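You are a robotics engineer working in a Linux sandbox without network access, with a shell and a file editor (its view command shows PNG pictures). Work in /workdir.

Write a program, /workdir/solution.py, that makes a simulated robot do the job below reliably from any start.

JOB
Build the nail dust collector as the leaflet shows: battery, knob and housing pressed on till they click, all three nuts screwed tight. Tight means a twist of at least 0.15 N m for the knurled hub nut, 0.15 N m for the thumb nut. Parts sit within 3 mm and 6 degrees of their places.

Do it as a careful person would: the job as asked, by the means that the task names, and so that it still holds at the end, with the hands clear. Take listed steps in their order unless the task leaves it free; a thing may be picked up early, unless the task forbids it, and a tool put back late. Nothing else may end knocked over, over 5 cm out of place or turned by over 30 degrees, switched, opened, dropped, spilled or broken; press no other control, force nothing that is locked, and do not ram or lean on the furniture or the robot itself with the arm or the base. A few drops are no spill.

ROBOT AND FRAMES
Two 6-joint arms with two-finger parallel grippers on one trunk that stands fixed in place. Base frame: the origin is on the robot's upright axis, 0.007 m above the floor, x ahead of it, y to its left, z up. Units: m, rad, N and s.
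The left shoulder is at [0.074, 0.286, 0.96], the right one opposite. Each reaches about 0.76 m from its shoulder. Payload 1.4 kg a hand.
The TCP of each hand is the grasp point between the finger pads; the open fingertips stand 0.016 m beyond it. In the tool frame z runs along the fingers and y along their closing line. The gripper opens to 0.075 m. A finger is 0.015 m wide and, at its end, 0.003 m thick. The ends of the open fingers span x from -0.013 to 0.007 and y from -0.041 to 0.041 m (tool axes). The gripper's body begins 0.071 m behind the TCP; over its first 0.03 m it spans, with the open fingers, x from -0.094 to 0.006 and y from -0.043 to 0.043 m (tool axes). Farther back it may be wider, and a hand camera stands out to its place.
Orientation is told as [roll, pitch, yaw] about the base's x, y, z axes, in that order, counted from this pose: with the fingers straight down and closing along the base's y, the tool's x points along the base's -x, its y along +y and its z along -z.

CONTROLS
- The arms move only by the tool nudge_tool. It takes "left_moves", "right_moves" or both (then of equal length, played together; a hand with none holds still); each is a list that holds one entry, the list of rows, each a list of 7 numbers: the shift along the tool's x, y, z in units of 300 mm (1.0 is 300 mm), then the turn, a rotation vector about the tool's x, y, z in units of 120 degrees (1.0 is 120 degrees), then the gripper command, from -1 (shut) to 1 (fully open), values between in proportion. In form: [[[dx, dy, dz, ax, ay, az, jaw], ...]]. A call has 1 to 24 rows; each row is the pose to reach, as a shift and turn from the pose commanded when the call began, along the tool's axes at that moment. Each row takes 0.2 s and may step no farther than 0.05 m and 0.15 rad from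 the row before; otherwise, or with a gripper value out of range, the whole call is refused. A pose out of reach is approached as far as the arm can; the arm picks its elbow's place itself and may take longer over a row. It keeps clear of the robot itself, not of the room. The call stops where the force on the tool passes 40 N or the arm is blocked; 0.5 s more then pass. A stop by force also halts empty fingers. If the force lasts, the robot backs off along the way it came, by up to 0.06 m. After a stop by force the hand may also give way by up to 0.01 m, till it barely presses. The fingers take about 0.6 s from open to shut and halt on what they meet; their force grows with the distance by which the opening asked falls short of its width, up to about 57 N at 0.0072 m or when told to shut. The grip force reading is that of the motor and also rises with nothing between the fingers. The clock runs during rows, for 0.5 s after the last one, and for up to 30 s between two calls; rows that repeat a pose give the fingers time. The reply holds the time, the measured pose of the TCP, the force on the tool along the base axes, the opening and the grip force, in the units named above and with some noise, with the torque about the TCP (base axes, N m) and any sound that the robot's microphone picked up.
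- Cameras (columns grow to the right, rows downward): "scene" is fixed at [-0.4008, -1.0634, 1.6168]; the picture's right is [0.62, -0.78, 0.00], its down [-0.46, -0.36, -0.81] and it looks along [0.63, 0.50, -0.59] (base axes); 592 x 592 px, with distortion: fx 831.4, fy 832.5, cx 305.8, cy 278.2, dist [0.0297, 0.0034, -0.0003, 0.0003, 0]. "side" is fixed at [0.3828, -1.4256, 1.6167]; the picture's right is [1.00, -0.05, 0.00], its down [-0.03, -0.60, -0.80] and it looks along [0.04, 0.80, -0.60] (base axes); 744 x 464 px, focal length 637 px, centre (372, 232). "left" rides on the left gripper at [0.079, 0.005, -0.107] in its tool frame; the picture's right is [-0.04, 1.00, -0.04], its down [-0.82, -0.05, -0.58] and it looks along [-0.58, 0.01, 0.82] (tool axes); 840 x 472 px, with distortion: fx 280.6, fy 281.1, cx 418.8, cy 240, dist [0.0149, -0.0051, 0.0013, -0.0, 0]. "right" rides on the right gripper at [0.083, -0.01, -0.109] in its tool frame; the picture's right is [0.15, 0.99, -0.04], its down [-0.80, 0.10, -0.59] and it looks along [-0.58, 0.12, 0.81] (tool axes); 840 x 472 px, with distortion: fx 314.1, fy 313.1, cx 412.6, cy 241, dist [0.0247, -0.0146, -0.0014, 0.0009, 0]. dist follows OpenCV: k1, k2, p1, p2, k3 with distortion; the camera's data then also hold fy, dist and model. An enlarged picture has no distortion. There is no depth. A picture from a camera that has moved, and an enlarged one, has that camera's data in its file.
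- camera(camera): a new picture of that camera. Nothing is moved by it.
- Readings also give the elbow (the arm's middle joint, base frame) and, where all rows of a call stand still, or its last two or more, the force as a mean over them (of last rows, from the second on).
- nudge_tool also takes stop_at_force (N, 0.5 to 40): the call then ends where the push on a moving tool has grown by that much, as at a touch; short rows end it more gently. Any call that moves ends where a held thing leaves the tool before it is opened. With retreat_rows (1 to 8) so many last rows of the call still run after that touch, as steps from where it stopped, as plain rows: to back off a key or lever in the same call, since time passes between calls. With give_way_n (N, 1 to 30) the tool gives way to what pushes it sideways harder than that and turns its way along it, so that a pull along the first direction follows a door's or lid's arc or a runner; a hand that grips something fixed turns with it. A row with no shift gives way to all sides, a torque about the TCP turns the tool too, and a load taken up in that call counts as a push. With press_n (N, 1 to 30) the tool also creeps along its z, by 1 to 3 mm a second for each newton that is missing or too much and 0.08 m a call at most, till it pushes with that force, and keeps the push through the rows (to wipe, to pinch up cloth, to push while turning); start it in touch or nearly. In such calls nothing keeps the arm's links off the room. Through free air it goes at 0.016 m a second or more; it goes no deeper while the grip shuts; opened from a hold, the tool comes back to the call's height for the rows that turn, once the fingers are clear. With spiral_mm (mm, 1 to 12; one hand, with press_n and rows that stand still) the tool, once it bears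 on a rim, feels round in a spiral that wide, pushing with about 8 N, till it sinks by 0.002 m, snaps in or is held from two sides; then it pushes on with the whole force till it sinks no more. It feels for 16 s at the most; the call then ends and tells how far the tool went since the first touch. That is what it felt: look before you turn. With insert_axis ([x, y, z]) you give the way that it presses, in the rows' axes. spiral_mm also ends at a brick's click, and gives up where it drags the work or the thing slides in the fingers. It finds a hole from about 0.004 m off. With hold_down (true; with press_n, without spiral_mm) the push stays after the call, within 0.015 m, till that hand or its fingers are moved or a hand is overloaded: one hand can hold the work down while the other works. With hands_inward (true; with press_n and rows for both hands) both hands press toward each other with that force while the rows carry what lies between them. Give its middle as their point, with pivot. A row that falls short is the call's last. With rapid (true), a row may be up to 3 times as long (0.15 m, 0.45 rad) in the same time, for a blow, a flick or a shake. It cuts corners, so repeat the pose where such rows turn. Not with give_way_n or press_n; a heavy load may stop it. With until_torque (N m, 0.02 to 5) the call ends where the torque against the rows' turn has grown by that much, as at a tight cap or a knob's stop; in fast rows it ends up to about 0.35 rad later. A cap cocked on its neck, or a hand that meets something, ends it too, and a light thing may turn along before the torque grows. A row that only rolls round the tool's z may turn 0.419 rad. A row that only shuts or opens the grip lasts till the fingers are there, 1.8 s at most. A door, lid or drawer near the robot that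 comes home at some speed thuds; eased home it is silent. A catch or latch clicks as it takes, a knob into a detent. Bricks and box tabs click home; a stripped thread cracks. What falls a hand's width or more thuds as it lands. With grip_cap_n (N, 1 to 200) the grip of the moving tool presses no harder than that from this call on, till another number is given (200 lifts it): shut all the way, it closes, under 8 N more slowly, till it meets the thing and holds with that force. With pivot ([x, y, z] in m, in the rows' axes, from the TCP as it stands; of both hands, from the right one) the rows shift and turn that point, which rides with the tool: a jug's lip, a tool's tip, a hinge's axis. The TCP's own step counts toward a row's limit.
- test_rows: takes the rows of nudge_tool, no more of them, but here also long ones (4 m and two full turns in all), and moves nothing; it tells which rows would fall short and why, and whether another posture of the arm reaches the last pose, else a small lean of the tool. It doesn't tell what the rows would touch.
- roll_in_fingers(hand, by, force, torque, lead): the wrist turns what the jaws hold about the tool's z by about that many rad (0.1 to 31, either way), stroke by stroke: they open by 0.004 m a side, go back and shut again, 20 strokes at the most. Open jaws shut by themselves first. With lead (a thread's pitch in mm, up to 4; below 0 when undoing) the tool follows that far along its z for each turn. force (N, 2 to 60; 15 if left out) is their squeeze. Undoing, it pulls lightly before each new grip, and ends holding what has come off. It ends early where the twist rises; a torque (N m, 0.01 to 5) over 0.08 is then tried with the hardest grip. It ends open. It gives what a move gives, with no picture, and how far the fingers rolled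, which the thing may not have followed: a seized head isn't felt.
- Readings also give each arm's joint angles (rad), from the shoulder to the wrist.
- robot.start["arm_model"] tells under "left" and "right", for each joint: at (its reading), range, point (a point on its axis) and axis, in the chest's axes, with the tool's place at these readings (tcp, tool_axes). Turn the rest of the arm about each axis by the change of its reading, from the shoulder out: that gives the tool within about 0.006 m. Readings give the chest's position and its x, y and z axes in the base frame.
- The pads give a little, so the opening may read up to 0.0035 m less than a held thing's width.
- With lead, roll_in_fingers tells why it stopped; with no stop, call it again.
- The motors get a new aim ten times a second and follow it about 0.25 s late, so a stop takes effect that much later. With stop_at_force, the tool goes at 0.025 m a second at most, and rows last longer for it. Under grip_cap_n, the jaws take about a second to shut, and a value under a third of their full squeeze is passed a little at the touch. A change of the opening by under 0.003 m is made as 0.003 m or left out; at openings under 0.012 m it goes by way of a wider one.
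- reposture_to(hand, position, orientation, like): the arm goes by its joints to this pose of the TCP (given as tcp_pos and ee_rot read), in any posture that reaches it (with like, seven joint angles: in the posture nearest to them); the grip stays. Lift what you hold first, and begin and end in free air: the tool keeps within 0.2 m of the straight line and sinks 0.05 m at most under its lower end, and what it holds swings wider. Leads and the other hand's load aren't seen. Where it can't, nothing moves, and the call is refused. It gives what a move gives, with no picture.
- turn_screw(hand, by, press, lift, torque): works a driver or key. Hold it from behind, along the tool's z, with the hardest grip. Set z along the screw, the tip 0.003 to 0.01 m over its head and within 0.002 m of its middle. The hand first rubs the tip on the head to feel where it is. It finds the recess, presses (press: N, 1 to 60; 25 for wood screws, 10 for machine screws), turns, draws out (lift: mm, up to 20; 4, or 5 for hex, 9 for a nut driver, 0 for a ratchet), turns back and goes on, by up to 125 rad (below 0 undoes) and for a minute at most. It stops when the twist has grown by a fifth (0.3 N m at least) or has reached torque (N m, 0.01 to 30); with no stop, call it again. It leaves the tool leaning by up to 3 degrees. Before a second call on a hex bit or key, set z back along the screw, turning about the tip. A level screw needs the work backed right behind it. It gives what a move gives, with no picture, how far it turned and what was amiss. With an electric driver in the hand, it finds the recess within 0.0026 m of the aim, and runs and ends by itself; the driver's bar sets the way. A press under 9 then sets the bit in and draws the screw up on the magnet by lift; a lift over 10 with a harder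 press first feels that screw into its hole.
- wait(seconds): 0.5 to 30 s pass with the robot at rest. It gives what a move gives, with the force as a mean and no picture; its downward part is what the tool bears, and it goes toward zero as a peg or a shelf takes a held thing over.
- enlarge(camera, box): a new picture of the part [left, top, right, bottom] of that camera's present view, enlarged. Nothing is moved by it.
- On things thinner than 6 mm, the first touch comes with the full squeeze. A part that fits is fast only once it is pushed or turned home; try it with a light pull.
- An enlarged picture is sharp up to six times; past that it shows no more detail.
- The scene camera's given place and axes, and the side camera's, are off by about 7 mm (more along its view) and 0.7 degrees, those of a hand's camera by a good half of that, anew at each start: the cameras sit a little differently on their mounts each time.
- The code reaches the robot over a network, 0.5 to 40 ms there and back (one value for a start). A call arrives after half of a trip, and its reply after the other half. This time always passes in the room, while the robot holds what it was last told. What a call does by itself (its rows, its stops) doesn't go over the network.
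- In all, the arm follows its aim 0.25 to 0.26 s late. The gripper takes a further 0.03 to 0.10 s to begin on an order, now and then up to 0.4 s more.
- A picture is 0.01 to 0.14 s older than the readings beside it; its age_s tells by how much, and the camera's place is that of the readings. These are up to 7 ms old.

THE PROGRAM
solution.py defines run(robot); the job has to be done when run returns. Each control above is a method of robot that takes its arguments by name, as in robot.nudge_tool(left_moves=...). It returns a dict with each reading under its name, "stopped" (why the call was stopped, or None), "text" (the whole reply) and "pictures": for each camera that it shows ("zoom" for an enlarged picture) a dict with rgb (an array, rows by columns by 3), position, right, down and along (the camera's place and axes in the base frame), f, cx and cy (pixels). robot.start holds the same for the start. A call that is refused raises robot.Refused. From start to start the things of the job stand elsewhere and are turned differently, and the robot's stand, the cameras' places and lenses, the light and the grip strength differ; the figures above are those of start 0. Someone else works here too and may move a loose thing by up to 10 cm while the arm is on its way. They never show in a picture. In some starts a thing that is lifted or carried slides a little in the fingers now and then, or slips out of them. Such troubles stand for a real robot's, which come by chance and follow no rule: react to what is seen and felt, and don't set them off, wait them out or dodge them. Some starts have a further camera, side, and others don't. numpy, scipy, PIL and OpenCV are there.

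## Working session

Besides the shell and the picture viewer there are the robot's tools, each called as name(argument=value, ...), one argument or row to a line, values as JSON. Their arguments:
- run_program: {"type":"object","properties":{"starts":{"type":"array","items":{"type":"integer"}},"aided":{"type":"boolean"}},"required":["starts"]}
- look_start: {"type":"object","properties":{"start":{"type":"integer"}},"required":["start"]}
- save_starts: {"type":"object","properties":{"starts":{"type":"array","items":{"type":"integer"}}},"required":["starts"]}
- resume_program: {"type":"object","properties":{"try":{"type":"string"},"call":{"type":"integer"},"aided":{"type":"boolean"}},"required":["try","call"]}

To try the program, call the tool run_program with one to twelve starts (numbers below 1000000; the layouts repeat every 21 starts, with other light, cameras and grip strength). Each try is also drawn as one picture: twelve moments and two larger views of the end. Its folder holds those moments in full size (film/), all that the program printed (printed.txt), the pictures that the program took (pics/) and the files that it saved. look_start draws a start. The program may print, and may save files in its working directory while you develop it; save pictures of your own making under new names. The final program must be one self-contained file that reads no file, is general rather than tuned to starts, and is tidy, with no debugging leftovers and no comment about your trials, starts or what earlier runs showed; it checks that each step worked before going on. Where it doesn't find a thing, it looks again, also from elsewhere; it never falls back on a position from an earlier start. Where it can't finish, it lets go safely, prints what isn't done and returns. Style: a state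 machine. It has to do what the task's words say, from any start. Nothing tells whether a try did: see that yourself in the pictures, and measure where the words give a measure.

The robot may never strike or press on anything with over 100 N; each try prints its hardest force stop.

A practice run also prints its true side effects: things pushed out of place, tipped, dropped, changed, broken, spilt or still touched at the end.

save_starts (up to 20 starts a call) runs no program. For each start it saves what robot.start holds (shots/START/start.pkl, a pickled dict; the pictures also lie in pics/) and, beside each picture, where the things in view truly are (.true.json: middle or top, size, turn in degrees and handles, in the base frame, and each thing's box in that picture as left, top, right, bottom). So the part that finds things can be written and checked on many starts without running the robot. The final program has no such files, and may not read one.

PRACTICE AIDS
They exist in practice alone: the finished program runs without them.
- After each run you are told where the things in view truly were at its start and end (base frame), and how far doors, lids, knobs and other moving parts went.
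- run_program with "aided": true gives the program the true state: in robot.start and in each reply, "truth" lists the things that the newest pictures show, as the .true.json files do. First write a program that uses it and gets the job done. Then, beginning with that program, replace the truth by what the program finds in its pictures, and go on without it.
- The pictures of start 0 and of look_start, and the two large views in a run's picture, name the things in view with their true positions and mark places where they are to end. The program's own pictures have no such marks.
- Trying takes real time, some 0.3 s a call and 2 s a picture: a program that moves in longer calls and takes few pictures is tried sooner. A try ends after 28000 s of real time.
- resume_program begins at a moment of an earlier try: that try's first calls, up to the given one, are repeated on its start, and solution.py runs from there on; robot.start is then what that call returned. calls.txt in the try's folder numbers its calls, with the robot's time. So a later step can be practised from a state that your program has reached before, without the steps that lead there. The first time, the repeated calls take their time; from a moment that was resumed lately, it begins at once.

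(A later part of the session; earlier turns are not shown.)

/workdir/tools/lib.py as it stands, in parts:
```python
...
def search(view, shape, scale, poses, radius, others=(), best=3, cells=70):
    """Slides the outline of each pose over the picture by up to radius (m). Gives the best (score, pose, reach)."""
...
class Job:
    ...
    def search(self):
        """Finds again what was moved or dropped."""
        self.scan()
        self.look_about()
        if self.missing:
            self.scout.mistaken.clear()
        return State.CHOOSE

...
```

```bash
cd /workdir && cat src/60_plan.py
```

```text
# ---------------------------------------------------------------- choosing grips, places and paths

PICK_GAP, RELEASE_GAP = 16 * MM, 9 * MM
TILTS = np.array([0, 7, -7, 14, -14, 21, -21, 28, -28, 35, -35, 41, -41, 44, 46, 48, 50]) * DEG
TIPS = np.array([(x, 0, z) for z, *ends, _, _ in FINGER[:2] for x in ends]) * MM - PINCH
RELAY_COST = 3.0
CARE = 5.0  # An awkward hand counts more at a seat: it sees the seat badly, and a push bends its wrist.
TRUNK_FRONT = 0.172


class Move(collections.namedtuple("Move", "cost arm thing hand width source goal seat", defaults=[None] * 7)):
    """The hand takes a thing that has the source pose and brings it to the goal, which lies in the seat if one is named."""

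    def __bool__(self):
        return self.arm is not None


NO_MOVE = Move(math.inf)


def hold(point, yaw, tilt):
    """The hand's pose for a grip. However it is tilted, the fingertips reach equally far down."""
    R = hand_axes(yaw, tilt)
    return pose(point - UP * (np.min(TIPS @ R[2]) + TIPS[0, 2]) - R @ PINCH, R)


def upright_holds(thing):
    """Poses of the hand in a thing's frame, each with the width between the fingers."""
    return [(hold(point * thing.scale, yaw, tilt), width * thing.scale)
            for point, width, yaw in thing.kind.grips for tilt in TILTS]


def toppled_holds(thing):
    lying = pose(thing.shape.middle * thing.scale, thing.upper_side @ rot_y(math.pi / 2))
    length, width, height = np.ptp(thing.corners(inv(lying)), axis=0)
    return [(lying @ hold(UP * max(0.0, 8 * MM - height / 2), k * math.pi / 2, tilt), length if k % 2 else width)
            for k in range(4) for tilt in TILTS]


def strain(arm, T, rise=0.04, beyond=8 * MM):
    """How awkward tool poses are for an arm; infinite where it cannot reach so far beyond them and rise from there."""
    T = T.copy()
    T[..., :2, 3] += unit(T[..., :2, 3] - arm.base[:2]) * beyond
    low, high = (inverse(arm.base, raised(T, dz)) - arm.faults[:6] for dz in (0.0, rise))
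    spare = np.minimum(leeway(low), leeway(high))
    tilt = np.arccos(np.clip(-T[..., 2, :3] @ rot_y(7 * DEG)[:, 2], -1, 1))
    cost = ((tilt / (25 * DEG)) ** 2 + (T[..., 2, 1] / 0.25) ** 2 + 0.15 * low[..., 5] ** 2
            + ramp(-high[..., 2], -1.0, -0.4) ** 2 + 2 * ramp(-spare, -0.2, 0.0) ** 2)
    return np.where(spare > 0.02, cost, math.inf)


def unlikeness(poses, T, per_metre=1.0):
    return np.linalg.norm((poses - T) * (1, 1, 1, per_metre), axis=(1, 2))


def distance_from(arm, points):
    return np.linalg.norm(points[..., :2] - arm.base[:2], axis=-1)


def joint_line(arm, a, b):
    poses = [forward(arm.base, q)[0] for q in np.linspace(a, b, 7)]
    steps = [gap(A, B) for A, B in zip(poses, poses[1:])]
    count = int(6 * max(max(norm(d[:3]) / 0.042, norm(d[3:]) / 0.135) for d in steps)) + 1
    return list(np.linspace(a, b, count + 1)[1:])


def lifted(arm, q, height):
    """A posture like q with the tool at least so high."""
    T = forward(arm.base, q)[0]
    if height <= T[2, 3]:
        return q
    straight = inverse(arm.base, raised(T, height - T[2, 3]))
    if leeway(straight) > 0.02:
        return straight
    for _ in range(3):
        p = forward(arm.base, q)[0][:3, 3]
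        q = q - np.eye(6)[1] * (height - p[2]) / distance_from(arm, p)
    return q


class Planner:
    CELL, ORIGIN, CELLS = 5 * MM, np.array([0.1, -0.9]), (300, 160)

    def __init__(self, world):
        self.world = world
        self.reserved, self.ignored, self.failed_grips = [], [], []

    def clearance(self, body, bodies, limit):
        """How far a body is from the table, the robot's trunk and the other bodies, up to the limit."""
        shape, scale, T = body
        x, _, z = apply(T, shape.corners * scale).T
        limit = min(limit, z.min() - self.world.table.T[2, 3], np.maximum(x - TRUNK_FRONT, z - self.world.right.base[2]).min())
        for other in bodies:
            limit = separation(body, other, limit)
        return limit

    def crowding(self, T, opening, held, bodies):
        """How tight it is for a hand at T that opens so wide round the held body. The fingertips may brush a board."""
        opening, boards = round(min(opening, FULL_OPENING) / MM), [board.shape for board in self.world.boards]
        hand = hand_shape(opening), 1.0, raised(T, 5 * MM)
        tips = self.clearance(hand, [body for body in bodies + [held] if body[0] not in boards], 4 * MM) / MM
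        if tips < 2:
            return math.inf
        tips = self.clearance(hand, [body for body in bodies if body[0] in boards], tips * MM) / MM
        rest = self.clearance((hand_shape(opening, tips=False), 1.0, T), bodies, 14 * MM) / MM
        return math.inf if rest < 3 else ((4 - tips) / 1.5) ** 2 + ((14 - rest) / 6) ** 2

    def cheapest(self, arm, thing, goals, onward, best, seat=None, ghosts=()):
        """The best move of a thing to one of the goals, which have these onward costs, if it beats the best so far."""
        swivels = np.array([0, -15, 15, -30, 30] if thing.toppled and not arm.load else [0]) * DEG
        if arm.load:
            holds, sources = [(inv(thing.local), arm.width)], thing.T[None]
        elif thing.toppled:
            holds = toppled_holds(thing)
            sources = np.array([pose(thing.middle, rot_z(a)) @ shifted(thing.T, -thing.middle) for a in swivels])
        else:
            holds, sources = upright_holds(thing), turned(thing.T, thing.kind.turns)
        weight, rise = (CARE, seat.mouth + 0.02) if seat else (0.5, 0.04)
        foot, bodies = thing.corners(goals[0])[:, 2].min(), self.world.bodies([thing, *self.ignored]) + list(ghosts)
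        take, put = np.zeros((len(holds), len(sources))), np.full((len(holds), len(goals)), math.inf)
        for h, (G, width) in enumerate(holds):
            if not arm.load:
                take[h] = strain(arm, sources @ G, beyond=MM) + 0.1 * unlikeness(sources @ G, arm.T) + 25 * swivels ** 2
                take[h] += sum(3 * (unlikeness(sources @ G, failed, 10) < 0.4) for failed in self.failed_grips)
            lowest = apply(goals[0] @ G, hand_shape(round(width / MM)).corners)[:, 2].min()
            if take[h].min() + np.min(onward) < best.cost and lowest > foot - 3 * MM:
                put[h] = weight * strain(arm, goals @ G, rise) + onward
        checked = {(0, 0, PICK_GAP)} if arm.load else set()
        for gain in np.linspace(0, 1.5, 500):
            h = np.argmin(take.min(1) + put.min(1))
            (G, width), s, g = holds[h], take[h].argmin(), put[h].argmin()
            if take[h, s] + put[h, g] + gain >= best.cost:
                break
            for costs, k, X, spare in ((take, s, sources[s], PICK_GAP), (put, g, goals[g], RELEASE_GAP)):
                if (h, k, spare) not in checked and take[h, s] < math.inf:
                    checked.add((h, k, spare))
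                    costs[h, k] += self.crowding(X @ G, width + spare, thing.body(X), bodies)
            if take[h, s] + put[h, g] < best.cost:
                best = Move(take[h, s] + put[h, g], arm, thing, sources[s] @ G, width, sources[s], goals[g], seat)
        return best

    def spots(self, thing, attitudes, obstacles):
        """Poses on a grid over the table, for each attitude, and a cost for the lack of flat room round each."""
        world, roomy, flat = self.world, np.zeros(self.CELLS, np.uint8), np.ones(self.CELLS, np.uint8)

        def hull(points, origin=self.ORIGIN):
            return cv2.convexHull(np.rint((points[:, :2] - origin) / self.CELL).astype(np.int32))

        boards = [apply(board.T, board.shape.corners) for board in world.boards]
        cv2.fillConvexPoly(roomy, hull(np.vstack(boards)), 1)
        delicate = thing.kind.small or thing.kind is CHASSIS
        free = cv2.dilate(roomy, np.ones((3, 3)), iterations=0 if delicate else 6)
        cv2.polylines(flat, [hull(board) for board in boards], True, 0)
        for shape, scale, T in obstacles:
            corners = apply(T, shape.corners * scale)
            taller = corners[:, 2] - world.table.T[2, 3] - thing.shape.high[2]
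            outline = hull(corners[taller <= max(0.025, taller.min() + MM)])
            for mask, margin in ((free, 0.02), (roomy, 0.02 + np.clip(taller.max(), 0, 0.09))):
                cv2.fillConvexPoly(mask, outline, 0)
                cv2.polylines(mask, [outline], True, 0, round(margin / self.CELL))
        room = np.dstack([cv2.distanceTransform(mask, cv2.DIST_L2, 3) for mask in (free, roomy, flat)]) * self.CELL
        cells = 3 * np.argwhere(free[::3, ::3])[:, ::-1]
        places = np.column_stack([self.ORIGIN + cells * self.CELL, np.zeros(len(cells))])
        places[:, 2] = world.ground(places, world.things)
        half = int(thing.shape.extent / self.CELL) + 1
        poses, rooms = [], []
        for R in attitudes:
            T = pose(-R @ thing.shape.middle * thing.scale, R)
            corners, footprint = thing.corners(T), np.zeros((2 * half + 1,) * 2, np.uint8)
            cv2.fillConvexPoly(footprint, hull(corners, -half * self.CELL), 1)
            rooms.append(cv2.erode(room, footprint)[cells[:, 1], cells[:, 0]])
            poses.append(np.tile(raised(T, 3 * MM - corners[:, 2].min()), (len(cells), 1, 1)))
            poses[-1][:, :3, 3] += places
        poses, rooms = np.array(poses), np.minimum(rooms, 1.0) / MM
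        lack = np.where(rooms > 6, (np.maximum(0, 25 - rooms) / (14, 14, 12)) ** 2, (math.inf, 5.0, math.inf if delicate else 4.0))
        return poses, lack.sum(-1) + 2 * np.linalg.norm(places - thing.middle, axis=-1)

    def finishing_holds(self, thing, seat):
        """The best few ways to hold a thing in its seat: cost, arm and hold."""
        goals, bodies, found = turned(seat.pose(), seat.turns), self.world.bodies([thing, *self.ignored]), {}
        holds = upright_holds(thing)
        costs = np.array([[strain(arm, goals @ G, seat.mouth + 0.02) for G, _ in holds] for arm in self.world.arms])
        for a, h, g in np.argwhere(np.isfinite(costs))[np.argsort(costs[np.isfinite(costs)])][:200]:
            if (a, h) not in found and len(found) < 8:
                G, width = holds[h]
                tight = self.crowding(goals[g] @ G, width + RELEASE_GAP, thing.body(goals[g]), bodies)
                if tight < math.inf:
                    found[a, h] = (CARE * costs[a, h, g] + tight, self.world.arms[a], G)
        return list(found.values())

    def relay(self, thing, seat, best=NO_MOVE):
        """The best move to a free spot from where the thing gets to its seat well, unless the given one is better."""
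        world = self.world
        finishes = self.finishing_holds(thing, seat) if seat else []
        finishes = finishes or [(0.0, self.nearest_arm(world.chassis), G) for k in (1, 5, 9)
                                for G, _ in upright_holds(thing)[k::len(TILTS)]]
        least = RELAY_COST + min(cost for cost, _, _ in finishes)
        askew = (25 if thing.kind.turns == ROUND else 10) * DEG
        for tilt, extra in [(0.0, 0.0), (askew, 1.0), (math.pi / 2, 4 * RELAY_COST)][:3 if thing.toppled else 1]:
            if least + extra >= best.cost:
                break
            side = thing.upper_side.T if thing.toppled else np.eye(3)
            yaws = [rot_z(2 * math.pi * k / ROUND) for k in range(ROUND)]
            goals, costs = self.spots(thing, [R @ rot_y(-tilt) @ side for R in yaws],
                                      world.bodies([thing, *world.boards, *self.ignored]) + self.reserved)
            standing = goals @ pose(R=side.T @ rot_y(tilt) @ side)
            onward = np.min([cost + strain(arm, standing @ G) for cost, arm, G in finishes], 0)
            onward = np.tile(onward.reshape(thing.kind.turns, -1, goals.shape[1]).min(0), (thing.kind.turns, 1))
            goals, costs = goals.reshape(-1, 4, 4), (costs + onward + RELAY_COST + extra).ravel()
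            for arm in self.free_arms(thing):
                reach = distance_from(arm, goals[:, :3, 3])
                averted = 1 + np.sum(goals[:, :2, 2] * (goals[:, :2, 3] - arm.base[:2]), 1) / reach
                total = costs + (tilt > askew) * (((reach - 0.4) / 0.08) ** 2 + 3 * averted)
                handy = np.argsort(total + (np.maximum(0, reach - 0.45) / 0.1) ** 2)[:3000]
                best = self.cheapest(arm, thing, goals[handy], total[handy], best)
        return best

    def free_arms(self, thing):
        return [arm for arm in self.world.arms if arm.load is thing] or sorted(
            self.world.arms, key=lambda arm: distance_from(arm, thing.middle))

    def nearest_arm(self, thing):
        return min(self.world.arms, key=lambda arm: distance_from(arm, thing.middle))

    def direct(self, thing, goals, seat=None):
        best = NO_MOVE
        for arm in self.free_arms(thing):
            best = self.cheapest(arm, thing, goals, 0.0, best, seat)
        return best

    def bring(self, thing, seat):
        """The next move of a thing on the way to its seat."""
        return self.relay(thing, seat, NO_MOVE if thing.toppled else self.direct(thing, turned(seat.pose(), seat.turns), seat))

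    def berth(self):
        """A better place for the chassis, if there is one. It leaves room for a hand that leans over to a far part."""
        world, chassis = self.world, self.world.chassis

        def remoteness(T):
            reach = distance_from(self.nearest_arm(chassis), (T @ (FAN_X * MM, 0, 0, 1))[..., :3])
            return (np.maximum(0, np.abs(reach - 0.41) - 0.03) / 0.035) ** 2

        def covers(point, radius):
            local = np.abs(np.einsum("nij,ni->nj", poses[:, :2, :2], point[:2] - poses[:, :2, 3]))
            return np.linalg.norm(np.maximum(0, local - chassis.shape.high[:2] * chassis.scale), axis=1) < radius

        attitudes = [rot_z(heading(chassis.T[:3, 0]) + turn * DEG) for turn in (0, -10, 10)]
        poses, costs = self.spots(chassis, attitudes, [])
        poses, costs = poses.reshape(-1, 4, 4), (0.4 * costs + remoteness(poses) + RELAY_COST + [[0], [0.2], [0.2]]).ravel()
        for thing in world.loose():
            costs += covers(thing.middle, thing.shape.extent + 0.02) * (0.3 if thing.toppled else 0.5 + 35 * thing.shape.extent)
            outward = (thing.middle - self.nearest_arm(thing).base) * (1, 1, 0)
            if norm(outward) > 0.63:
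                costs += 8 * covers(thing.middle - 0.135 * unit(outward), 0.05)
        return poses[costs.argmin()] if costs.min() < remoteness(chassis.T) else None

    def in_the_way(self, but):
        """The loose things that lie where room is reserved, or could not be taken once that room is filled."""
        def hemmed_in(thing):
            goals = raised(turned(thing.T, 1 if thing.toppled else thing.kind.turns), 0.01)
            return not any(self.cheapest(arm, thing, goals, 0.0, Move(8.0), None, self.reserved) for arm in self.world.arms)

        gaps = [(min(separation(thing.body(), ghost, 0.15) for ghost in self.reserved), thing)
                for thing in self.world.loose() if thing.kind is not but]
        return [thing for room, thing in gaps if room < 0.01 or (room < 0.15 and but is HOUSING and hemmed_in(thing))]

    def hindrances(self, thing, errand):
        """Loose things that stand in the way of an errand with this one. As each is named, the errand's room is reserved."""
        reserved = self.reserved
        others = sorted(set(self.world.loose()) - {thing}, key=lambda other: norm(other.middle - thing.middle))
        for group in [[other] for other in others] + [[other for other in others if other.kind.small], others]:
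            self.reserved, self.ignored = reserved, group
            move, self.ignored = errand(), []
            if move and group:
                room = [(hand_shape(round((move.width + PICK_GAP) / MM)), 1.0, move.hand), thing.body(move.goal)]
                self.reserved = reserved + room
                yield min(group, key=lambda other: min(separation(other.body(), body, 0.3) for body in room))

    def stroke(self, seat):
        """The longest turn that an arm can give a nut in one grip: the arm, and the hand's poses in the nut's frame."""
        nut, best, turner = seat.thing, [], None
        (point, width, _), bodies = nut.kind.grips[0], self.world.bodies([nut])
        for arm, tilt in itertools.product(self.free_arms(nut), TILTS[TILTS >= 0]):
            run, longest = [], best
            for yaw in heading(seat.pose()[:3, :3].T @ (nut.middle - arm.base)) + np.arange(2.0, -2.0, -0.135):
                G = hold(point * nut.scale, yaw, tilt)
                T = seat.pose() @ G
                fits = strain(arm, T) < math.inf and self.crowding(T, width + 0.012, nut.body(seat.pose()), bodies) < 2
                run = run + [G] if fits else []
                longest = max(longest, run, key=len)
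            if len(longest) > 1.1 * len(best):
                best, turner = longest, arm
        if len(best) < 4:
            raise Setback(f"no arm can turn the {nut.name}")
        return turner, np.array(best)

    def path(self, arm, T, opening):
        """Postures that lead to a tool pose over whatever is in the way, no higher than needed."""
        ends, bodies = [arm.true_q, inverse(arm.base, T)], self.world.bodies([arm.load])

        def room(H):
            limit = self.clearance((hand_shape(round(opening / MM)), 1.0, H), bodies, 0.02)
            return self.clearance(arm.load.body(H @ arm.load.local), bodies, limit) if arm.load else limit

        needed = [min(0.008, room(arm.T) - 4 * MM), 0.016, min(0.008, room(T) - 4 * MM)]
        heights = min(arm.T[2, 3], T[2, 3]) + np.arange(0, 0.32, 0.015)
        for share, height in itertools.product((1.0, 0.3), heights):
            stops = [ends[0], *(lifted(arm, q, height) for q in ends), ends[1]]
            legs = [[] if a is b else joint_line(arm, a, b) for a, b in zip(stops, stops[1:])]
            if all(room(H) >= min(least, least * share) for first, leg, least in zip(stops, legs, needed)
                   for H in dense([forward(arm.base, q)[0] for q in [first] + leg], 0.02)):
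                return sum(legs, [])
        raise Setback(f"the {arm.side} arm has no clear path")
```

```bash
cd /workdir && cat src/57_scout.py | head -180; cat exp/dev.py; cat lg sm
```

```text
# ---------------------------------------------------------------- finding things

class Scout:
    """Searches whole pictures for the things whose places are not known, and maps the table."""
    CELL = 2 * MM
    GROUND = np.stack(np.meshgrid(np.arange(0.1, 0.9, CELL), np.arange(-0.9, 0.6, CELL), 0.0, indexing="ij"), -1)[:, :, 0]

    def __init__(self, world):
        self.world, self.mistaken = world, []

    def overhead(self, camera, view, height, unmasked=()):
        """A view laid onto a plane over the table: the cells' places and colours, and which show nothing known."""
        bare = np.ones(view.rgb.shape[:2], np.uint8)
        for shape, scale, T in self.world.occluders(camera, [*self.world.boards, *unmasked]):
            for *_, corners in shape.solids:
                corners = apply(T, corners * MM * scale)
                if corners[:, 2].min() > 0.02:
                    cv2.fillConvexPoly(bare, cv2.convexHull(np.rint(view.project(corners)).astype(np.int32)), 0)
        places = self.GROUND + UP * (self.world.table.T[2, 3] + height)
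        uv = view.project(apply(inv(camera.T), places)).astype(np.float32)
        return places, view.colours(uv, 0.7), cv2.remap(cv2.erode(bare, np.ones((5, 5))), uv, None, cv2.INTER_NEAREST) > 0

    def clues(self, camera, view, kind):
        """Places where the view shows a blot of a kind's colour and size, the likeliest first."""
        world, height = self.world, kind.shape.middle[2] + Board.THICKNESS / 2
        perches = [thing for thing in world.things if world.boards and thing.scaled and kind.colour not in thing.shape.materials]
        places, colours, bare = self.overhead(camera, view, height, perches)
        suits = likeness(colours, kind.colour)[0] * bare
        if not kind.small:
            light = np.log(colours.mean(-1) + 12)
            suits *= ramp(cv2.morphologyEx(light, cv2.MORPH_GRADIENT, np.ones((3, 3))), 0.05, 0.2)
        size = kind.shape.extent / self.CELL
        stride = max(1, int(size / 5))
        blots = cv2.blur(cv2.blur(suits, (int(0.7 * size) | 1,) * 2), (int(0.7 * size) | 1,) * 2)[::stride, ::stride]
        peaks = np.argwhere((blots == ndimage.maximum_filter(blots, 7)) & (blots > 0.03))
        ring = np.array([rot_z(a)[:2, 0] for a in np.arange(12) * math.pi / 6]) * 1.6 * size / stride
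        around = ndimage.map_coordinates(blots, (peaks[:, None] + ring).transpose(2, 0, 1), order=1, mode="nearest")
        strength = blots[tuple(peaks.T)] - np.sort(around, 1)[:, -3 if kind.small else -5]
        found = []
        for k in np.argsort(-strength):
            place = places[tuple(peaks[k] * stride)]
            if (strength[k] > (0.1 if kind.small else 0.02) and all(norm(place - p) > kind.shape.extent / 2 for p in found)
                    and min(norm((place - arm.base)[:2]) for arm in world.arms) < 0.8 + kind.shape.extent):
                found.append(place)
        eye, lift = camera.T[:3, 3], UP * kind.shape.middle[2]
        others = [thing for thing in world.things + world.boards if thing not in perches]
        return [world.cast(eye - lift, place[None] - lift, others)[0] + lift for place in found[:kind.count + 4]]

    def guesses(self, camera, view, thing, place, radius, best=1):
        """The poses near a place, in the camera's frame, that suit a view best."""
        back = inv(camera.T)
        unsure = thing.kind.turns == ROUND or sum(other.known for other in self.world.things) < 2
        depths = (1.0, 0.925, 1.075) if unsure else (1.0,)
        poses = [pose(apply(back, place) * depth, back[:3, :3] @ R) @ pose(-thing.shape.middle * thing.scale)
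                 for depth in depths for R in thing.kind.attitudes()]
        return search(view, thing.shape, thing.scale, poses, radius, self.others(camera, thing), best)

    def others(self, camera, thing):
        return self.world.occluders(camera, self.world.boards + [thing])

    def examine(self, camera, thing, place, radius=0.012, least_share=0.6):
        """Takes a close picture of a place, and enters the thing if it is there."""
        world, shape, others = self.world, thing.shape, self.others(camera, thing)
        view = world.snap(camera, place[None], 1.3 * shape.extent + radius)

        def fitted(T, reach):
            return Fit(view, shape, thing.scale, T, T, np.diag(spread(20, 6) ** 2), others, reach)

        def middle(fit):
            return apply(camera.T @ fit.T, shape.middle * thing.scale)

        def merit(fit):
            upright = abs((camera.T @ fit.T)[2, 2]) > math.cos(12 * DEG)
            return fit.score * min(1.0, fit.share / 0.8) + 0.05 * upright

        guesses = self.guesses(camera, view, thing, place, radius, 7 if thing.kind.small else 3) if view else []
        fits = [fitted(T, reach) for _, T, reach in guesses]
        if thing.kind.turns == 2 and not thing.kind.small:
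            fits += [fitted(turned(fit.T, 4)[1], 8.0) for fit in fits]
        near = radius + 0.3 * shape.extent + 0.01 + 0.12 * norm(place - camera.T[:3, 3])
        self.fit = fit = max((fit for fit in fits if norm(middle(fit) - place) < near), key=merit, default=None)
        least_score = 0.8 if thing.kind is LEAFLET else 0.58 if thing.kind.turns == ROUND else 0.52
        least_share *= 1.0 if shape is thing.kind.shape else 0.3
        if fit is None or fit.score < least_score or fit.share < least_share:
            return False
        if not thing.known and not self.vacant(middle(fit), thing):
            return False
        thing.shape = thing.kind.shape
        thing.put(camera, camera.T @ fit.T, spread(50, 10))
        world.accept(camera, thing, fit)
        world.rest(thing)
        thing.known = True
        return True

    def leads(self, views, thing):
        """Cameras and places that are worth a close picture, the most promising first."""
        clues = [(rank, camera, place) for camera, view in views.items()
                 for rank, place in enumerate(self.clues(camera, view, thing.kind))]
        doubtful = []
        for _, camera, place in sorted(clues, key=lambda clue: clue[0] + 2 * norm(clue[2] - clue[1].T[:3, 3])):
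            if self.vacant(place, thing):
                for score, T, _ in self.guesses(camera, views[camera], thing, place, 0.6 * thing.shape.extent):
                    lead = camera, apply(camera.T @ T, thing.shape.middle * thing.scale)
                    self.score = score
                    if score > (0.62 if thing.kind.small else 0.45):
                        yield lead
                    elif score > 0.25:
                        doubtful.append((score, lead))
        for self.score, lead in sorted(doubtful, key=lambda item: -item[0])[:thing.kind.count + 2]:
            if self.vacant(lead[1], thing):
                yield lead

    def vacant(self, place, thing):
        taken = [other.middle for other in self.world.all(thing.kind) if other.known]
        taken += [middle for kind, middle in self.mistaken if kind is thing.kind]
        return all(norm((middle - place)[:2]) > 0.02 for middle in taken)

    def scan(self, cameras):
        world = self.world
        views = {camera: world.picture(camera) for camera in cameras}
        for kind in sorted(KIT, key=lambda kind: not all(thing.known for thing in world.all(kind))):
            missing = [thing for thing in world.all(kind) if not thing.known]
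            for camera, place in self.leads(views, missing[0]) if missing else ():
                if self.examine(camera, missing[-1], place) and missing.pop() and not missing:
                    break
            if not kind.small and kind is not LEAFLET and not missing and not world.boards:
                for camera, view in views.items():
                    world.sight(camera, view, world.all(kind)[0])
        return views

    def votes(self, views, among):
        """For each cell, how many views show board there, how many the table top and how many something else."""
        votes = np.zeros((3, *among.shape), np.float32)
        for camera, view in views.items():
            _, colours, bare = self.overhead(camera, view, Board.THICKNESS)
            r, g, b = np.moveaxis(np.log(colours + 12), -1, 0)
            shade = np.stack([r - b, g - (r + b) / 2, 0.3 * g], -1)
            samples = shade[bare & (among > 0)]
            if len(samples) > 5000:
                samples = samples[np.argsort(samples[:, 0])]
                cool, warm = np.median(samples[:len(samples) // 3], 0), np.median(samples[-len(samples) // 5:], 0)
                board, top = (np.linalg.norm(shade - c, axis=-1) < norm(warm - cool) / 2 for c in (cool, warm))
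                votes += np.array([board, top, ~board & ~top]) * bare * (1.0 if camera.parent else 0.5)
        return votes

    def map_table(self, views):
        """Enters the two boards, which lie among the parts."""
        world, cells = self.world, self.GROUND[..., :2]
        middles = np.array([thing.middle[:2] for thing in world.things if thing.known and thing.scaled])
        among = np.zeros(cells.shape[:2], np.uint8)
        cv2.fillConvexPoly(among, cv2.convexHull(((middles - cells[0, 0]) / self.CELL)[:, ::-1].astype(np.int32)), 1)
        board, top, other = self.votes(views, among)
        evidence = board - top - 0.3 * other

        def square(p, points):
            local = np.abs((points - p[:2]) @ rot_z(p[2] * 7)[:2, :2])
            return ramp(p[3] / 2 - np.maximum(local[..., 0], local[..., 1]), -self.CELL, self.CELL)

        for _ in range(2):
            trusted = np.where(among, evidence, np.minimum(evidence, 0))
            start = cells[among > 0][cv2.blur(trusted, (int(0.27 / self.CELL),) * 2)[among > 0].argmax()]
            near = np.linalg.norm(cells - start, axis=-1) < 0.26
            points, values, p = cells[near], evidence[near], np.array([*start, 0.0, 0.29])
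            for _ in range(2):
                p = optimize.minimize(lambda p: -values @ square(p, points) + ((p[3] - 0.29) / MM) ** 2 / 5, p, method="Nelder-Mead",
                                      options=dict(initial_simplex=p + 0.015 * np.eye(5, 4), xatol=2e-4, fatol=3)).x
            world.boards.append(Board(world.belief, p[3]))
            landmark = min((thing for thing in world.things if thing.known and not thing.kind.small),
                           key=lambda thing: norm(thing.middle[:2] - p[:2]))
            world.boards[-1].lay(world.table, landmark, pose((*p[:2], 0), rot_z(p[2] * 7)))
            evidence = evidence - 9 * square(p, cells)

import pickle, sys, traceback, os, time as _time
np.set_printoptions(precision=1, suppress=True, linewidth=220)
START = int(os.getcwd().split('start')[-1].split('_')[0]) if 'start' in os.getcwd() else 0
class Recorder:
    def __init__(s, robot):
        s._r = robot; s.start = robot.start; s.Refused = robot.Refused; s.truth = robot.start.get('truth')
        s._f = open('log.pkl', 'wb'); s._save('start', {}, robot.start); s.n = 0; s.real = 0; s.pics = 0; s.t = 0; s.last = robot.start
        global REC, OUT, FITS; REC = s; OUT = open('my.txt', 'w'); FITS = open('fits.pkl', 'wb')
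    def _save(s, name, kw, r):
        d = dict(r); d['pictures'] = {k: {a: b for a, b in v.items() if a != 'rgb'} for k, v in r['pictures'].items()}
        pickle.dump((name, kw, d), s._f); s._f.flush()
    def __getattr__(s, name):
        def f(**kw):
            if os.path.exists('/workdir/STOP') or _time.time() - T0 > LIMIT: say('TIMEOUT'); raise Quit
            t = _time.time(); s.n += 1
            r = getattr(s._r, name)(**kw); s.real += _time.time() - t; s._save(name, kw, r); s.pics += len(r['pictures'])
            if r.get('truth'): s.truth = r['truth']
            if 'time' in r:
                s.t = r['time']; s.last = r
                extra = {k: v for k, v in r.items() if k not in s.start and k != 'truth' and not any(x in k for x in ('mean force', 'joints allow', 'stops so', 'stopped'))}
                h = 'left' if 'left_moves' in kw else 'right'; rows = kw.get(h + '_moves', [[]])[0]
                say('     mv', h[0], len(rows), 'F', r[h + '_contact_force'], 'M', r[h + '_ft_torque'], 'w', round(r[h + '_gripper_width'] * 1e3, 1), r[h + '_grip_force'], 'z', r[h + '_tcp_pos'][2])
                if r['stopped'] or extra: say('   CALL', name, '|', r['stopped'], extra)
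            return r
        return f
class Quit(BaseException): pass
T0 = _time.time(); LIMIT = 9000
def say(*a):
    print(f'[{REC.n} p{REC.pics} {REC.t:.0f}s]', *a, file=OUT, flush=True)
TRUE = {'collector chassis': CHASSIS, 'fan housing': HOUSING, 'pleated filter': FILTER, 'top grille': GRILLE, 'fan motor': MOTOR, 'impeller': IMPELLER, 'battery pack': BATTERY, 'speed knob': KNOB, 'fan damper': DAMPER, 'knurled hub nut': HUB_NUT, 'thumb nut': THUMB_NUT}
def truth_of(thing):
    c = [t for t in (REC.truth or []) if TRUE.get(t['name']) is thing.kind]
    return min(c, key=lambda t: norm(np.array(t['centre']) - thing.middle)) if c else None
def err(thing):
    t = truth_of(thing)
    return f"err {(thing.middle - t['centre']) * 1e3} tilt {lean(thing.T) / DEG:.0f}/{t['tilt']}" if t else f'tilt {lean(thing.T) / DEG:.0f}'
def wrapm(cls, name):
    def deco(g):
        f = getattr(cls, name); setattr(cls, name, lambda self, *a, **k: g(f, self, *a, **k))
    return deco
@wrapm(World, 'sight')
def _(f, self, camera, view, thing, *a):
    thing.fit = None; ref = camera.parent or camera; before = thing.seen_from(ref); ok = f(self, camera, view, thing, *a); F = thing.fit
    if F:
        say('    sight', camera.name[0], thing.name, 'ok' if ok else 'NO', '%.2f sh %.2f su %.0f' % (F.score, F.share, F.surprise), gap(thing.seen_from(ref), before) * 1e3, err(thing))
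        pickle.dump((REC.pics, thing.name, thing.scale, F.T, F.score, ok), FITS); FITS.flush()
    return ok
@wrapm(World, 'sight_load')
def _(f, self, arm, view, slip):
    ok = f(self, arm, view, slip); t = arm.load; say('    held', t.name, 'ok' if ok else 'NO', '%.2f/%.2f' % (t.still.score, t.score), err(t))
    pickle.dump((REC.pics, t.name, t.scale, t.seen_from(arm.camera), t.still.score, ok), FITS); return ok
@wrapm(Scout, 'examine')
def _(f, self, camera, thing, place, *a, **k):
    ok = f(self, camera, thing, place, *a, **k); F = self.fit
    say('    exam', camera.name, thing.name, 'ok' if ok else 'NO', F and '%.2f sh %.2f' % (F.score, F.share), place * 1e3, err(thing) if ok else '')
    if F: pickle.dump((REC.pics, thing.name, thing.scale, F.T, F.score, ok), FITS); FITS.flush()
    return ok
@wrapm(Hands, 'watch')
def _(f, self, arm, thing, landmarks=(), **k):
    f(self, arm, thing, landmarks, **k)
    if landmarks and JOB.seat:
        d = inv(JOB.seat.nearest(thing.T)) @ thing.T; say('   fit', gap(thing.T, JOB.seat.nearest(thing.T)) * 1e3, 'lag', gap(arm.aim, arm.reading)[:3] * 1e3, 'F', arm.force)
def _state(name):
    @wrapm(Job, name)
    def _(f, self):
        m = self.move; s = self.seat
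        say('STATE', name, s and s.kind.name, *([m.thing.name, m.arm.side, 'cost %.1f' % m.cost, 'seat' if m.seat else m.goal[:2, 3] * 1e3, 'r %.2f' % distance_from(m.arm, m.thing.middle), 'tilt %.0f' % (math.acos(-m.hand[2, 2].clip(-1, 1)) / DEG), 'w %.0f' % (m.width * 1e3)] if name in ('approach', 'carry') else []),
            *(['scale %.3f cpu %.0f real %.0f' % (self.world.belief.scale, _time.process_time(), _time.time() - T0)] if name in ('choose', 'finish') else []))
        try: return f(self)
        except Setback as e: say('SETBACK', name, e); raise
        except Exception: say('SETBACK BUG', traceback.format_exc()); raise
for _s in State:
    if _s.name != 'END': _state(_s.name.lower())
def run(robot):
    global JOB
    JOB = Job(Recorder(robot))
    JOB.MOST_SETBACKS = 5
    try: JOB.run()
    except Quit: print('quit')
    say('END', sum(s.done for s in JOB.seats), len(JOB.seats))
SKIP, UPTO = 0, 15
@wrapm(Job, 'survey')
def _(f, self):
    r = f(self)
    for s in self.seats[:SKIP]: s.done = True
    return r
@wrapm(Job, 'choose')
def _(f, self):
    if UPTO < 15 and all(s.done for s in self.seats[:UPTO]): raise Quit
    return f(self)
#!/usr/bin/env python3
"""lg RUN_START first last [regex]: log lines of these calls"""
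import sys,re
r,s=sys.argv[1].split('_'); a,b=int(sys.argv[2]),int(sys.argv[3]); pat=sys.argv[4] if len(sys.argv)>4 else ''
for l in open(f'/workdir/runs/{r}_start{s}/my.txt'):
    m=re.match(r'\[(\d+) (p\d+) \d+s\]',l)
    if m and a<=int(m[1])<=b and re.search(pat,l):
        l=l[m.end():]; l=re.sub(r' M \[.*?\]','',l) if 'M' not in pat else l
        print(m[1],m[2],re.sub(r'\s+',' ',l.replace(',','')).replace('[ ','[').replace(' ]',']')[:150])
#!/usr/bin/env python3
"""sm RUN : one line of states per try, and the setbacks"""
import sys,glob,re
for d in sorted(glob.glob(f'/workdir/runs/{sys.argv[1]}*'),key=lambda d:int(re.findall(r'start(\d+)',d)[0])):
    L=open(d+'/my.txt').read().split('\n'); out=[]; S=[]; last=''
    for l in L:
        if 'STATE carry' in l: w=l.split(' cost')[0].split(); out.append(w[-2][:3]+w[-1][0].upper()+('' if ' seat ' in l else '~'))
        if 'SETBACK' in l: out.append('!'); S.append('   '+l[:150].replace('SETBACK ',''))
        if 'cpu' in l: last=l.split('scale')[1]
    st=int(re.findall(r'start(\d+)',d)[0])
    print(d.split('/')[-1],'L%d'%(st%21),L[-2][:40],last,' '.join(out))
    if S: print('\n'.join(S[:int(sys.argv[2]) if len(sys.argv)>2 else 5]))
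```

```bash
cd /workdir && cat src/22_hand.py src/25_parts.py; ls runs | tail -40; cat /tmp/dm.py
```

```text
# ---------------------------------------------------------------- the hand, in mm in the tool frame

# Sections of a finger: z, front x, back x, and its inner and outer face counted from the opening.
FINGER = [(16.2, 6.3, -2.6, 0.6, 1.9), (14.7, 7.0, -5.5, 0.0, 2.8), (-10.5, 6.5, -27.7, 0.6, 7.6),
          (-16.5, 6.9, -33.0, 1.1, 9.5), (-47.2, 6.9, -66.0, 3.5, 22.4), (-53.6, 8.3, -87.7, 2.7, 23.7)]
PINCH = np.array([0.0, 0.0, 10 * MM])
FULL_OPENING = 0.075


@functools.lru_cache(maxsize=None)
def hand_shape(opening, body=True, tips=True, fine=False):
    s = Shape(1.0, creases=False)
    for k in (-1, 1):
        rings = [[(x, k * (opening / 2 + y), z) for x, y in ((f, i), (f, o), (b, i + 0.6 * (o - i)), (b, i))]
                 for z, f, b, i, o in FINGER[0 if tips else 3:]]
        for j, (low, high) in enumerate(zip(rings[1:], rings)):
            s.spacing = (1.2 if j else 0.25) if fine else 12
            s.prism(low, high, BLACK, edges="z" if j else "zt")
    if body:
        s.spacing = 30
        s.box((-94, 8), (-62, 62), (-101, -60), BLACK)
        s.box((-78, -10), (-34, 34), (-200, -101), BLACK)
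        s.box((-10, 80), (-8, 8), (-125, -100), BLACK, edges="x")
        s.box((-16, 16), (-20, 20), (-16, 16), BLACK, place=pose((81, 0, -108), rot_y(-35 * DEG)))
    return s.done()


# ---------------------------------------------------------------- the kit, in mm at its nominal size

FAN_X, POST, PLATE_TOP, POD_TOP, BAY_FLOOR, STUD_Y = -28, 40, 12, 32.9, 19, 71
BAY, KNOB_SHAFT = (68, 26), (68.2, -36)


def span(half, middle=0.0):
    return middle - half, middle + half


def quarter_turns(x=0.0, first=0.0):
    return [pose((x, 0, 0), rot_z(first + k * math.pi / 2)) for k in range(4)]


def chassis_shape():
    s = Shape(2.5)
    s.box(span(94), span(64), (0, 2), SLATE, edges="")
    s.box(span(100), span(70), (1, PLATE_TOP - 0.1), SLATE, 3.4)
    s.box((41, 95.3), span(58.9), (PLATE_TOP - 0.5, POD_TOP), GREY, 0.4, edges="y")
    s.box((46.15, 90.15), span(64.05), (PLATE_TOP - 0.5, POD_TOP), GREY, 0.4, edges="x")
    for x, y in itertools.product((46.15, 90.15), span(58.9)):
        s.cylinder(x, y, (PLATE_TOP, POD_TOP), 5.15, GREY, edges="z")
    s.patch((49.8, 85.4), (2.4, 48.4), POD_TOP, HOLE)
    s.pin(*KNOB_SHAFT, (POD_TOP, 43.7))
    for place in quarter_turns(FAN_X):
        s.pin(*apply(place, (POST, POST, 0))[:2], (PLATE_TOP, 33.75))
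        foot, shoulder, ridge = (apply(place, rectangle(span(x, 55.55), span(y), z))
                                 for x, y, z in ((2.12, 19.85, PLATE_TOP), (2.12, 19.85, 17.5), (0.97, 19.1, 20.75)))
        s.prism(foot, shoulder, WHITE, edges="bz")
        s.prism(shoulder, ridge, WHITE, edges="tz")
    return s.done()


def housing_shape():
    s = Shape(3)
    for k, place in enumerate(quarter_turns()):
        s.box((58, 62), span(62), (0, 72), GREY, 0.5, "yz" if k % 2 else "y", place)
        s.box((54, 58), span(40), (59, 62), GREY, 0.0, "", place)
        for i in range(-4, 5):
            s.patch((-28.4, -6.7), span(2.4, 11.05 * i), 62, BLACK, place @ pose(R=rot_y(math.pi / 2)))
    for k in (-1, 1):
        s.box(span(12), (k * 61, k * 80), (62, 72), GREY, 1.0)
        s.pin(0, k * STUD_Y, (72, 88.7))
    return s.done()


def filter_shape():
    s = Shape(2.5)
    for place in quarter_turns():
        s.box((53.3, 57.3), span(57.3), (0, 10), BLACK, 0.6, "y", place)
    s.box(span(53.3), span(53.3), (0, 8), WHITE, edges="")
    for k in (-1, 1):
        s.box(span(1.4, k * 35), span(16), (0, 26), BLACK, 0.6)
    return s.done()


def grille_shape():
    s = Shape(2.5)
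    for k in (-1, 1):
        s.box(span(62), (k * 56, k * 62), (0, 4), PINK, 0.6, "x")
        s.box((k * 53.2, k * 62), span(57), (0, 4), PINK, 0.6, "y")
        s.box(span(12), (k * 59, k * 80), (0, 4), PINK, 1.2)
        s.hole(0, k * STUD_Y, 4, 3.6)
    for i in range(-3, 4):
        s.box(span(3, 14 * i), span(57), (0, 4), PINK, 0.6, "y")
    s.box(span(6), span(30), (4, 18), PINK, 3)
    return s.done()


def motor_shape():
    s = Shape(1.5)
    for place in quarter_turns(first=math.pi / 4):
        x, y, _ = apply(place, (POST * math.sqrt(2), 0, 0))
        s.box((16, 50.5), span(5), (0, 3.65), BLACK, 0.6, "x", place)
        s.cylinder(x, y, (0, 3.6), 8, BLACK, bevel=0.5)
        s.hole(x, y, 3.6, 3.5, material=CREASE)
    s.cylinder(0, 0, (0, 18.2), 17.3, STEEL, edges="tz", bevel=0.6)
    s.pin(0, 0, (18.2, 46.8))
    return s.done()


def impeller_shape():
    s = Shape(1.5)
    s.cylinder(0, 0, (0, 18), 16, GREEN, bevel=0.5)
    s.hole(0, 0, 18, 3.35)
    s.hole(0, 0, 0, 3.35, -1)
    for k in range(6):
        s.box((14, 46.8), span(9.8), (0.3, 1), GREEN, 0.3, place=pose((0, 0, 5.5), rot_z(k * math.pi / 3) @ rot_x(24 * DEG)))
    return s.done()


def battery_shape():
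    s = Shape(1.5)
    s.box(span(16.9), span(22.85), (0, 30.8), BLACK, 1.5, "bz")
    s.box(span(16.9), span(22.85), (27.3, 43.3), GREEN, 3.5, "tz")
    for place, (x, y) in zip(quarter_turns(), [(16.9, 21), (22.85, 15)] * 2):
        s.border(*apply(place, [(x, -y, 30.8), (x, y, 30.8)]), place[:3, 0], -UP, GREEN)
    return s.done()


def knob_shape():
    s = Shape(0.7)
    s.cylinder(0, 0, (0, 14.2), 11.1, PINK, edges="bz", bevel=1.0)
    s.cylinder(0, 0, (13, 14.2), 11.1, PINK, edges="t")
    s.cylinder(0, 0, (14.2, 16.4), 11.1, PINK, 9.1, edges="t")
    s.hole(0, 0, 0, 3.35, -1)
    return s.done()


def ring_shape(radius, height, material):
    s = Shape(0.6)
    s.cylinder(0, 0, (0, height), radius, material, bevel=radius / 20)
    s.hole(0, 0, height, 3.35)
    s.hole(0, 0, 0, 3.35, -1)
    return s.done()


def leaflet_shape():
    s = Shape(6, creases=False)
    s.box(span(210), (0, 297), (-2, 0), PAPER, place=pose((0, -70, 2), rot_x(62 * DEG)))
    return s.done()
018_start128
018_start130
018_start132
018_start139
019_start1013
019_start1016
019_start128
019_start130
019_start132
019_start139
020_start127
020_start129
020_start133
020_start136
020_start140
020_start144
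021_start149
021_start150
021_start154
021_start155
021_start156
021_start157
021_start158
021_start161
021_start162
021_start164
021_start165
021_start167
022_start171
022_start172
022_start173
022_start174
022_start177
022_start178
022_start180
022_start181
022_start183
022_start184
022_start186
022_start187
import glob,re,collections,sys
import numpy as np
for f in sorted(glob.glob('/workdir/runs/0[12][0-9]_start*/my.txt')):
    if f<'/workdir/runs/'+sys.argv[1] : continue
    st=None; out=None
    for l in open(f):
        m=re.search(r'scale ([\d.]+)',l)
        if m: sc=float(m[1])
        m=re.search(r'STATE carry damper damper (\w+) cost ([\d.]+) seat r [\d.]+ tilt (\d+) w (\d+)',l)
        if m: head=f'{f[14:17]}_{f[23:26]} {l.split()[0][1:]:>4} {m[1][0]} t{m[3]:>2} s{sc:.2f}'
        if 'STATE' in l:
            if out is not None: print(head,'OK ' if 'release' in l else 'BAD',' '.join(out))
            out=[] if 'insert damper' in l else None; prev=None
        if out is not None and '    fit [' in l:
            v=[float(x) for x in l.split('fit [')[1].split(']')[0].split()]; v[2]/=sc; F=float(l.split('F [')[1].split(']')[0].split()[2])
            if prev and prev[2]>19.6>=v[2]: out.append('| (%.1f,%.1f)>(%.1f,%.1f)'%(*prev[:2],*v[:2]))
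            if v[2]<=19.6: out.append('%.0f/%.0f'%(v[2],F))
            prev=v
```

```bash
cd /workdir && cat > /tmp/gf.py <<'E'
import glob,re,sys
for f in sorted(glob.glob('/workdir/runs/0[12][0-9]_start*/my.txt')):
    if f<'/workdir/runs/'+sys.argv[1] : continue
    out=None; line=[]
    for l in open(f):
        m=re.search(r'scale ([\d.]+)',l)
        if m: sc=float(m[1])
        if 'STATE approach' in l: dam=l.split(' cost')[0].split()[-2]=='damper'; side=l.split(' cost')[0].split()[-1][0]
        if 'STATE grasp' in l and dam: out=[]; n=l.split()[0][1:]
        m=re.search(r' mv . (\d+) .* w ([\d.]+) ([\d.-]+) z',l)
        if m and out is not None and float(m[2])<14.5: out.append((float(m[2]),float(m[3])))
        if out is not None and ('STATE release' in l or 'SETBACK' in l or 'STATE choose' in l):
            if out: line.append('%s%s w%.1f/%.1f F%.1f,%.1f,%.1f%s'%(side,n,out[0][0],out[-1][0],out[0][1],out[len(out)//2][1],out[-1][1],'!' if 'SETBACK' in l else ''))
            out=None
    print(f[14:17],f[23:26],'d%.1f'%(sc*13.94),' | '.join(line))
E
python /tmp/gf.py 021
```

```text
021 149 d13.3 r159 w10.5/12.2 F7.4,3.3,6.1 | r190 w11.9/12.2 F3.2,2.3,5.0 | r224 w11.6/11.9 F2.1,2.3,4.6 | r250 w11.6/12.4 F3.7,3.4,6.6
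021 150 d13.2 l186 w11.6/11.9 F2.4,2.4,5.3 | l216 w11.6/11.9 F2.4,3.0,6.0 | l251 w11.6/11.9 F2.1,3.0,5.3
021 154 d12.9 r215 w9.6/10.9 F9.4,1.5,55.9 | r248 w11.5/12.4 F3.6,4.0,8.8 | l289 w13.9/11.5 F0.0,3.1,3.0 | r310 w9.6/11.8 F9.2,3.9,6.9 | l336 w11.5/11.5 F3.6,3.7,3.5 | r358 w11.2/11.8 F1.7,1.9,5.1
021 155 d14.1 r140 w12.2/12.2 F2.6,2.6,2.4 | r160 w11.6/13.0 F6.2,1.8,4.9 | r192 w12.7/13.2 F2.9,3.2,6.1 | r220 w11.3/13.0 F6.1,1.9,4.9 | r254 w12.4/13.0 F2.6,2.6,4.9
021 156 d13.0 r147 w11.5/11.5 F2.3,2.5,2.4 | l168 w11.5/11.4 F3.3,3.1,1.8! | r263 w11.5/12.3 F2.8,3.1,6.6 | r309 w13.6/12.5 F0.0,4.3,9.3 | l338 w11.0/11.0 F3.0,3.5,2.4! | r397 w11.4/11.0 F3.8,3.5,2.5! | r550 w11.2/11.8 F2.3,5.2,5.8!
021 157 d13.2 
021 158 d13.8 r191 w10.5/12.6 F5.9,2.5,5.4 | l222 w10.7/12.6 F5.8,1.9,5.8 | l256 w12.0/12.4 F1.9,2.0,4.5 | l300 w12.0/12.0 F2.3,2.6,1.6 | r320 w12.2/12.2 F3.2,3.4,3.1! | r376 w12.2/11.8 F1.5,1.6,57.3
021 161 d14.1 r145 w12.7/13.4 F3.0,3.5,11.7 | r175 w11.4/12.3 F6.6,2.4,2.0! | r278 w11.2/13.0 F6.6,2.2,6.6! | r333 w12.3/12.9 F2.5,2.2,4.8 | l366 w11.1/12.7 F7.2,2.9,3.3 | r390 w11.7/13.3 F6.2,3.7,8.8 | l422 w11.6/12.5 F7.0,3.8,4.0 | r449 w11.2/12.1 F6.8,3.0,2.5
021 162 d13.5 l155 w11.5/12.3 F1.9,2.3,6.7 | l189 w11.8/12.6 F3.6,3.2,7.7 | l215 w11.8/11.8 F0.0,0.0,0.0! | l237 w11.8/11.8 F0.0,0.0,0.0! | l259 w11.8/11.8 F0.0,0.0,0.0! | l281 w11.8/11.8 F0.1,0.0,0.0! | l303 w11.8/11.8 F0.1,0.1,0.1!
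021 164 d13.2 r181 w11.3/12.1 F3.1,3.8,7.1 | l220 w7.0/11.5 F35.5,2.0,2.3 | r244 w12.1/11.9 F3.7,2.0,5.9 | l286 w11.3/11.3 F2.6,2.9,2.6 | r307 w11.3/11.3 F2.2,2.0,2.2 | l338 w11.5/11.5 F2.8,2.9,3.2 | r358 w11.7/12.6 F3.4,3.5,8.7
021 165 d13.4 
021 167 d14.0 r146 w12.5/13.2 F4.4,4.4,8.5 | l175 w12.4/12.4 F3.4,3.8,3.6 | r195 w11.4/13.2 F8.9,4.9,9.8 | l230 w12.4/12.4 F3.6,4.1,3.9 | r251 w11.8/11.8 F7.8,7.6,7.9! | l435 w12.6/12.6 F4.1,3.9,4.1 | r456 w11.5/11.0 F7.3,8.1,7.8! | r487 w12.5/12.7 F2.6,2.3,4.0
022 171 d13.2 
022 172 d12.9 r214 w11.6/12.2 F3.3,2.9,6.6 | r242 w9.2/11.6 F12.0,2.1,6.5 | r270 w11.1/11.6 F2.7,3.1,6.0 | l299 w9.7/11.6 F10.4,3.8,3.6 | r320 w11.6/12.4 F3.6,3.3,7.7
022 173 d13.4 r154 w11.5/12.3 F2.8,3.1,6.9 | r178 w11.8/11.5 F1.8,1.8,52.7 | l206 w11.5/12.0 F2.7,3.2,6.8 | l251 w11.8/11.8 F3.1,3.0,2.9 | r271 w11.5/12.0 F2.5,2.4,5.7
022 174 d13.0 r153 w11.4/12.0 F1.6,1.9,4.2 | l180 w11.3/11.3 F2.5,2.4,2.5 | r200 w10.1/12.3 F7.4,3.3,8.2 | r230 w11.1/11.8 F2.3,1.9,6.0 | r260 w11.2/11.8 F2.1,2.2,4.7
022 177 d13.0 r171 w11.2/11.2 F3.4,2.4,2.6 | l190 w11.2/11.9 F2.0,1.4,5.3 | r217 w11.5/12.2 F3.9,3.0,7.9 | l262 w11.5/10.6 F2.3,1.2,0.1! | l300 w11.3/11.3 F3.4,3.6,2.9 | r320 w11.3/12.4 F4.4,3.9,9.2
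022 178 d13.2 l252 w10.5/12.6 F6.9,2.8,7.7 | r281 w11.5/11.5 F1.5,1.5,0.2! | l309 w13.6/13.6 F10.6,10.6,9.6! | r337 w11.2/11.2 F2.8,2.6,2.7 | r356 w11.5/12.3 F2.9,2.4,4.7 | r397 w11.9/11.9 F3.0,2.6,2.6 | r418 w11.5/12.3 F1.7,1.7,4.7 | l447 w11.5/11.5 F2.3,3.0,2.1 | r467 w11.9/12.6 F2.9,3.1,7.3
022 180 d13.8 r155 w11.1/10.2 F4.4,7.6,7.8! | r183 w12.0/12.0 F3.4,3.6,3.6! | r212 w12.0/12.6 F1.6,1.3,4.5 | l239 w12.0/12.0 F3.5,3.0,3.7 | r258 w12.0/12.6 F2.4,2.3,6.8 | l285 w10.5/12.0 F6.4,2.4,2.4 | r306 w10.8/12.6 F5.3,1.7,4.7
022 181 d14.3 r298 w11.6/12.0 F6.1,5.9,0.1! | r325 w12.4/12.8 F2.3,2.6,6.1 | r351 w12.4/12.8 F2.8,2.1,6.3 | r377 w12.4/13.6 F3.8,3.5,8.2 | r407 w12.0/13.6 F6.0,4.2,10.9
022 183 d13.5 l190 w12.0/12.5 F1.5,1.4,5.0 | l218 w12.0/12.7 F3.3,4.0,8.3 | l242 w10.9/12.5 F7.7,2.9,6.8 | l274 w12.0/12.2 F2.0,2.3,4.5
022 184 d13.7 r168 w10.5/12.6 F7.0,1.7,4.2 | r196 w12.2/13.3 F4.0,3.9,7.7 | r237 w11.9/11.9 F2.1,2.4,2.7 | r258 w11.9/12.6 F2.3,2.6,5.3 | l285 w12.2/12.2 F3.0,3.1,2.9 | r305 w12.2/12.2 F2.5,2.2,1.8
022 186 d13.4 r214 w12.0/12.9 F3.2,3.2,7.7 | r252 w14.4/12.3 F0.1,2.3,5.5 | l283 w11.7/12.3 F2.0,1.9,5.0 | r347 w12.0/12.0 F3.4,3.7,4.1 | r368 w12.0/12.6 F2.9,2.8,7.1
022 187 d13.1 r151 w9.6/11.6 F10.9,3.9,4.0 | r172 w11.2/12.0 F2.8,2.5,6.5 | r206 w11.6/12.4 F3.9,3.9,9.6 | r234 w10.4/12.6 F7.0,3.3,9.0 | l266 w11.2/11.2 F2.2,2.7,2.2 | r289 w11.6/11.2 F1.8,1.1,58.8
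```

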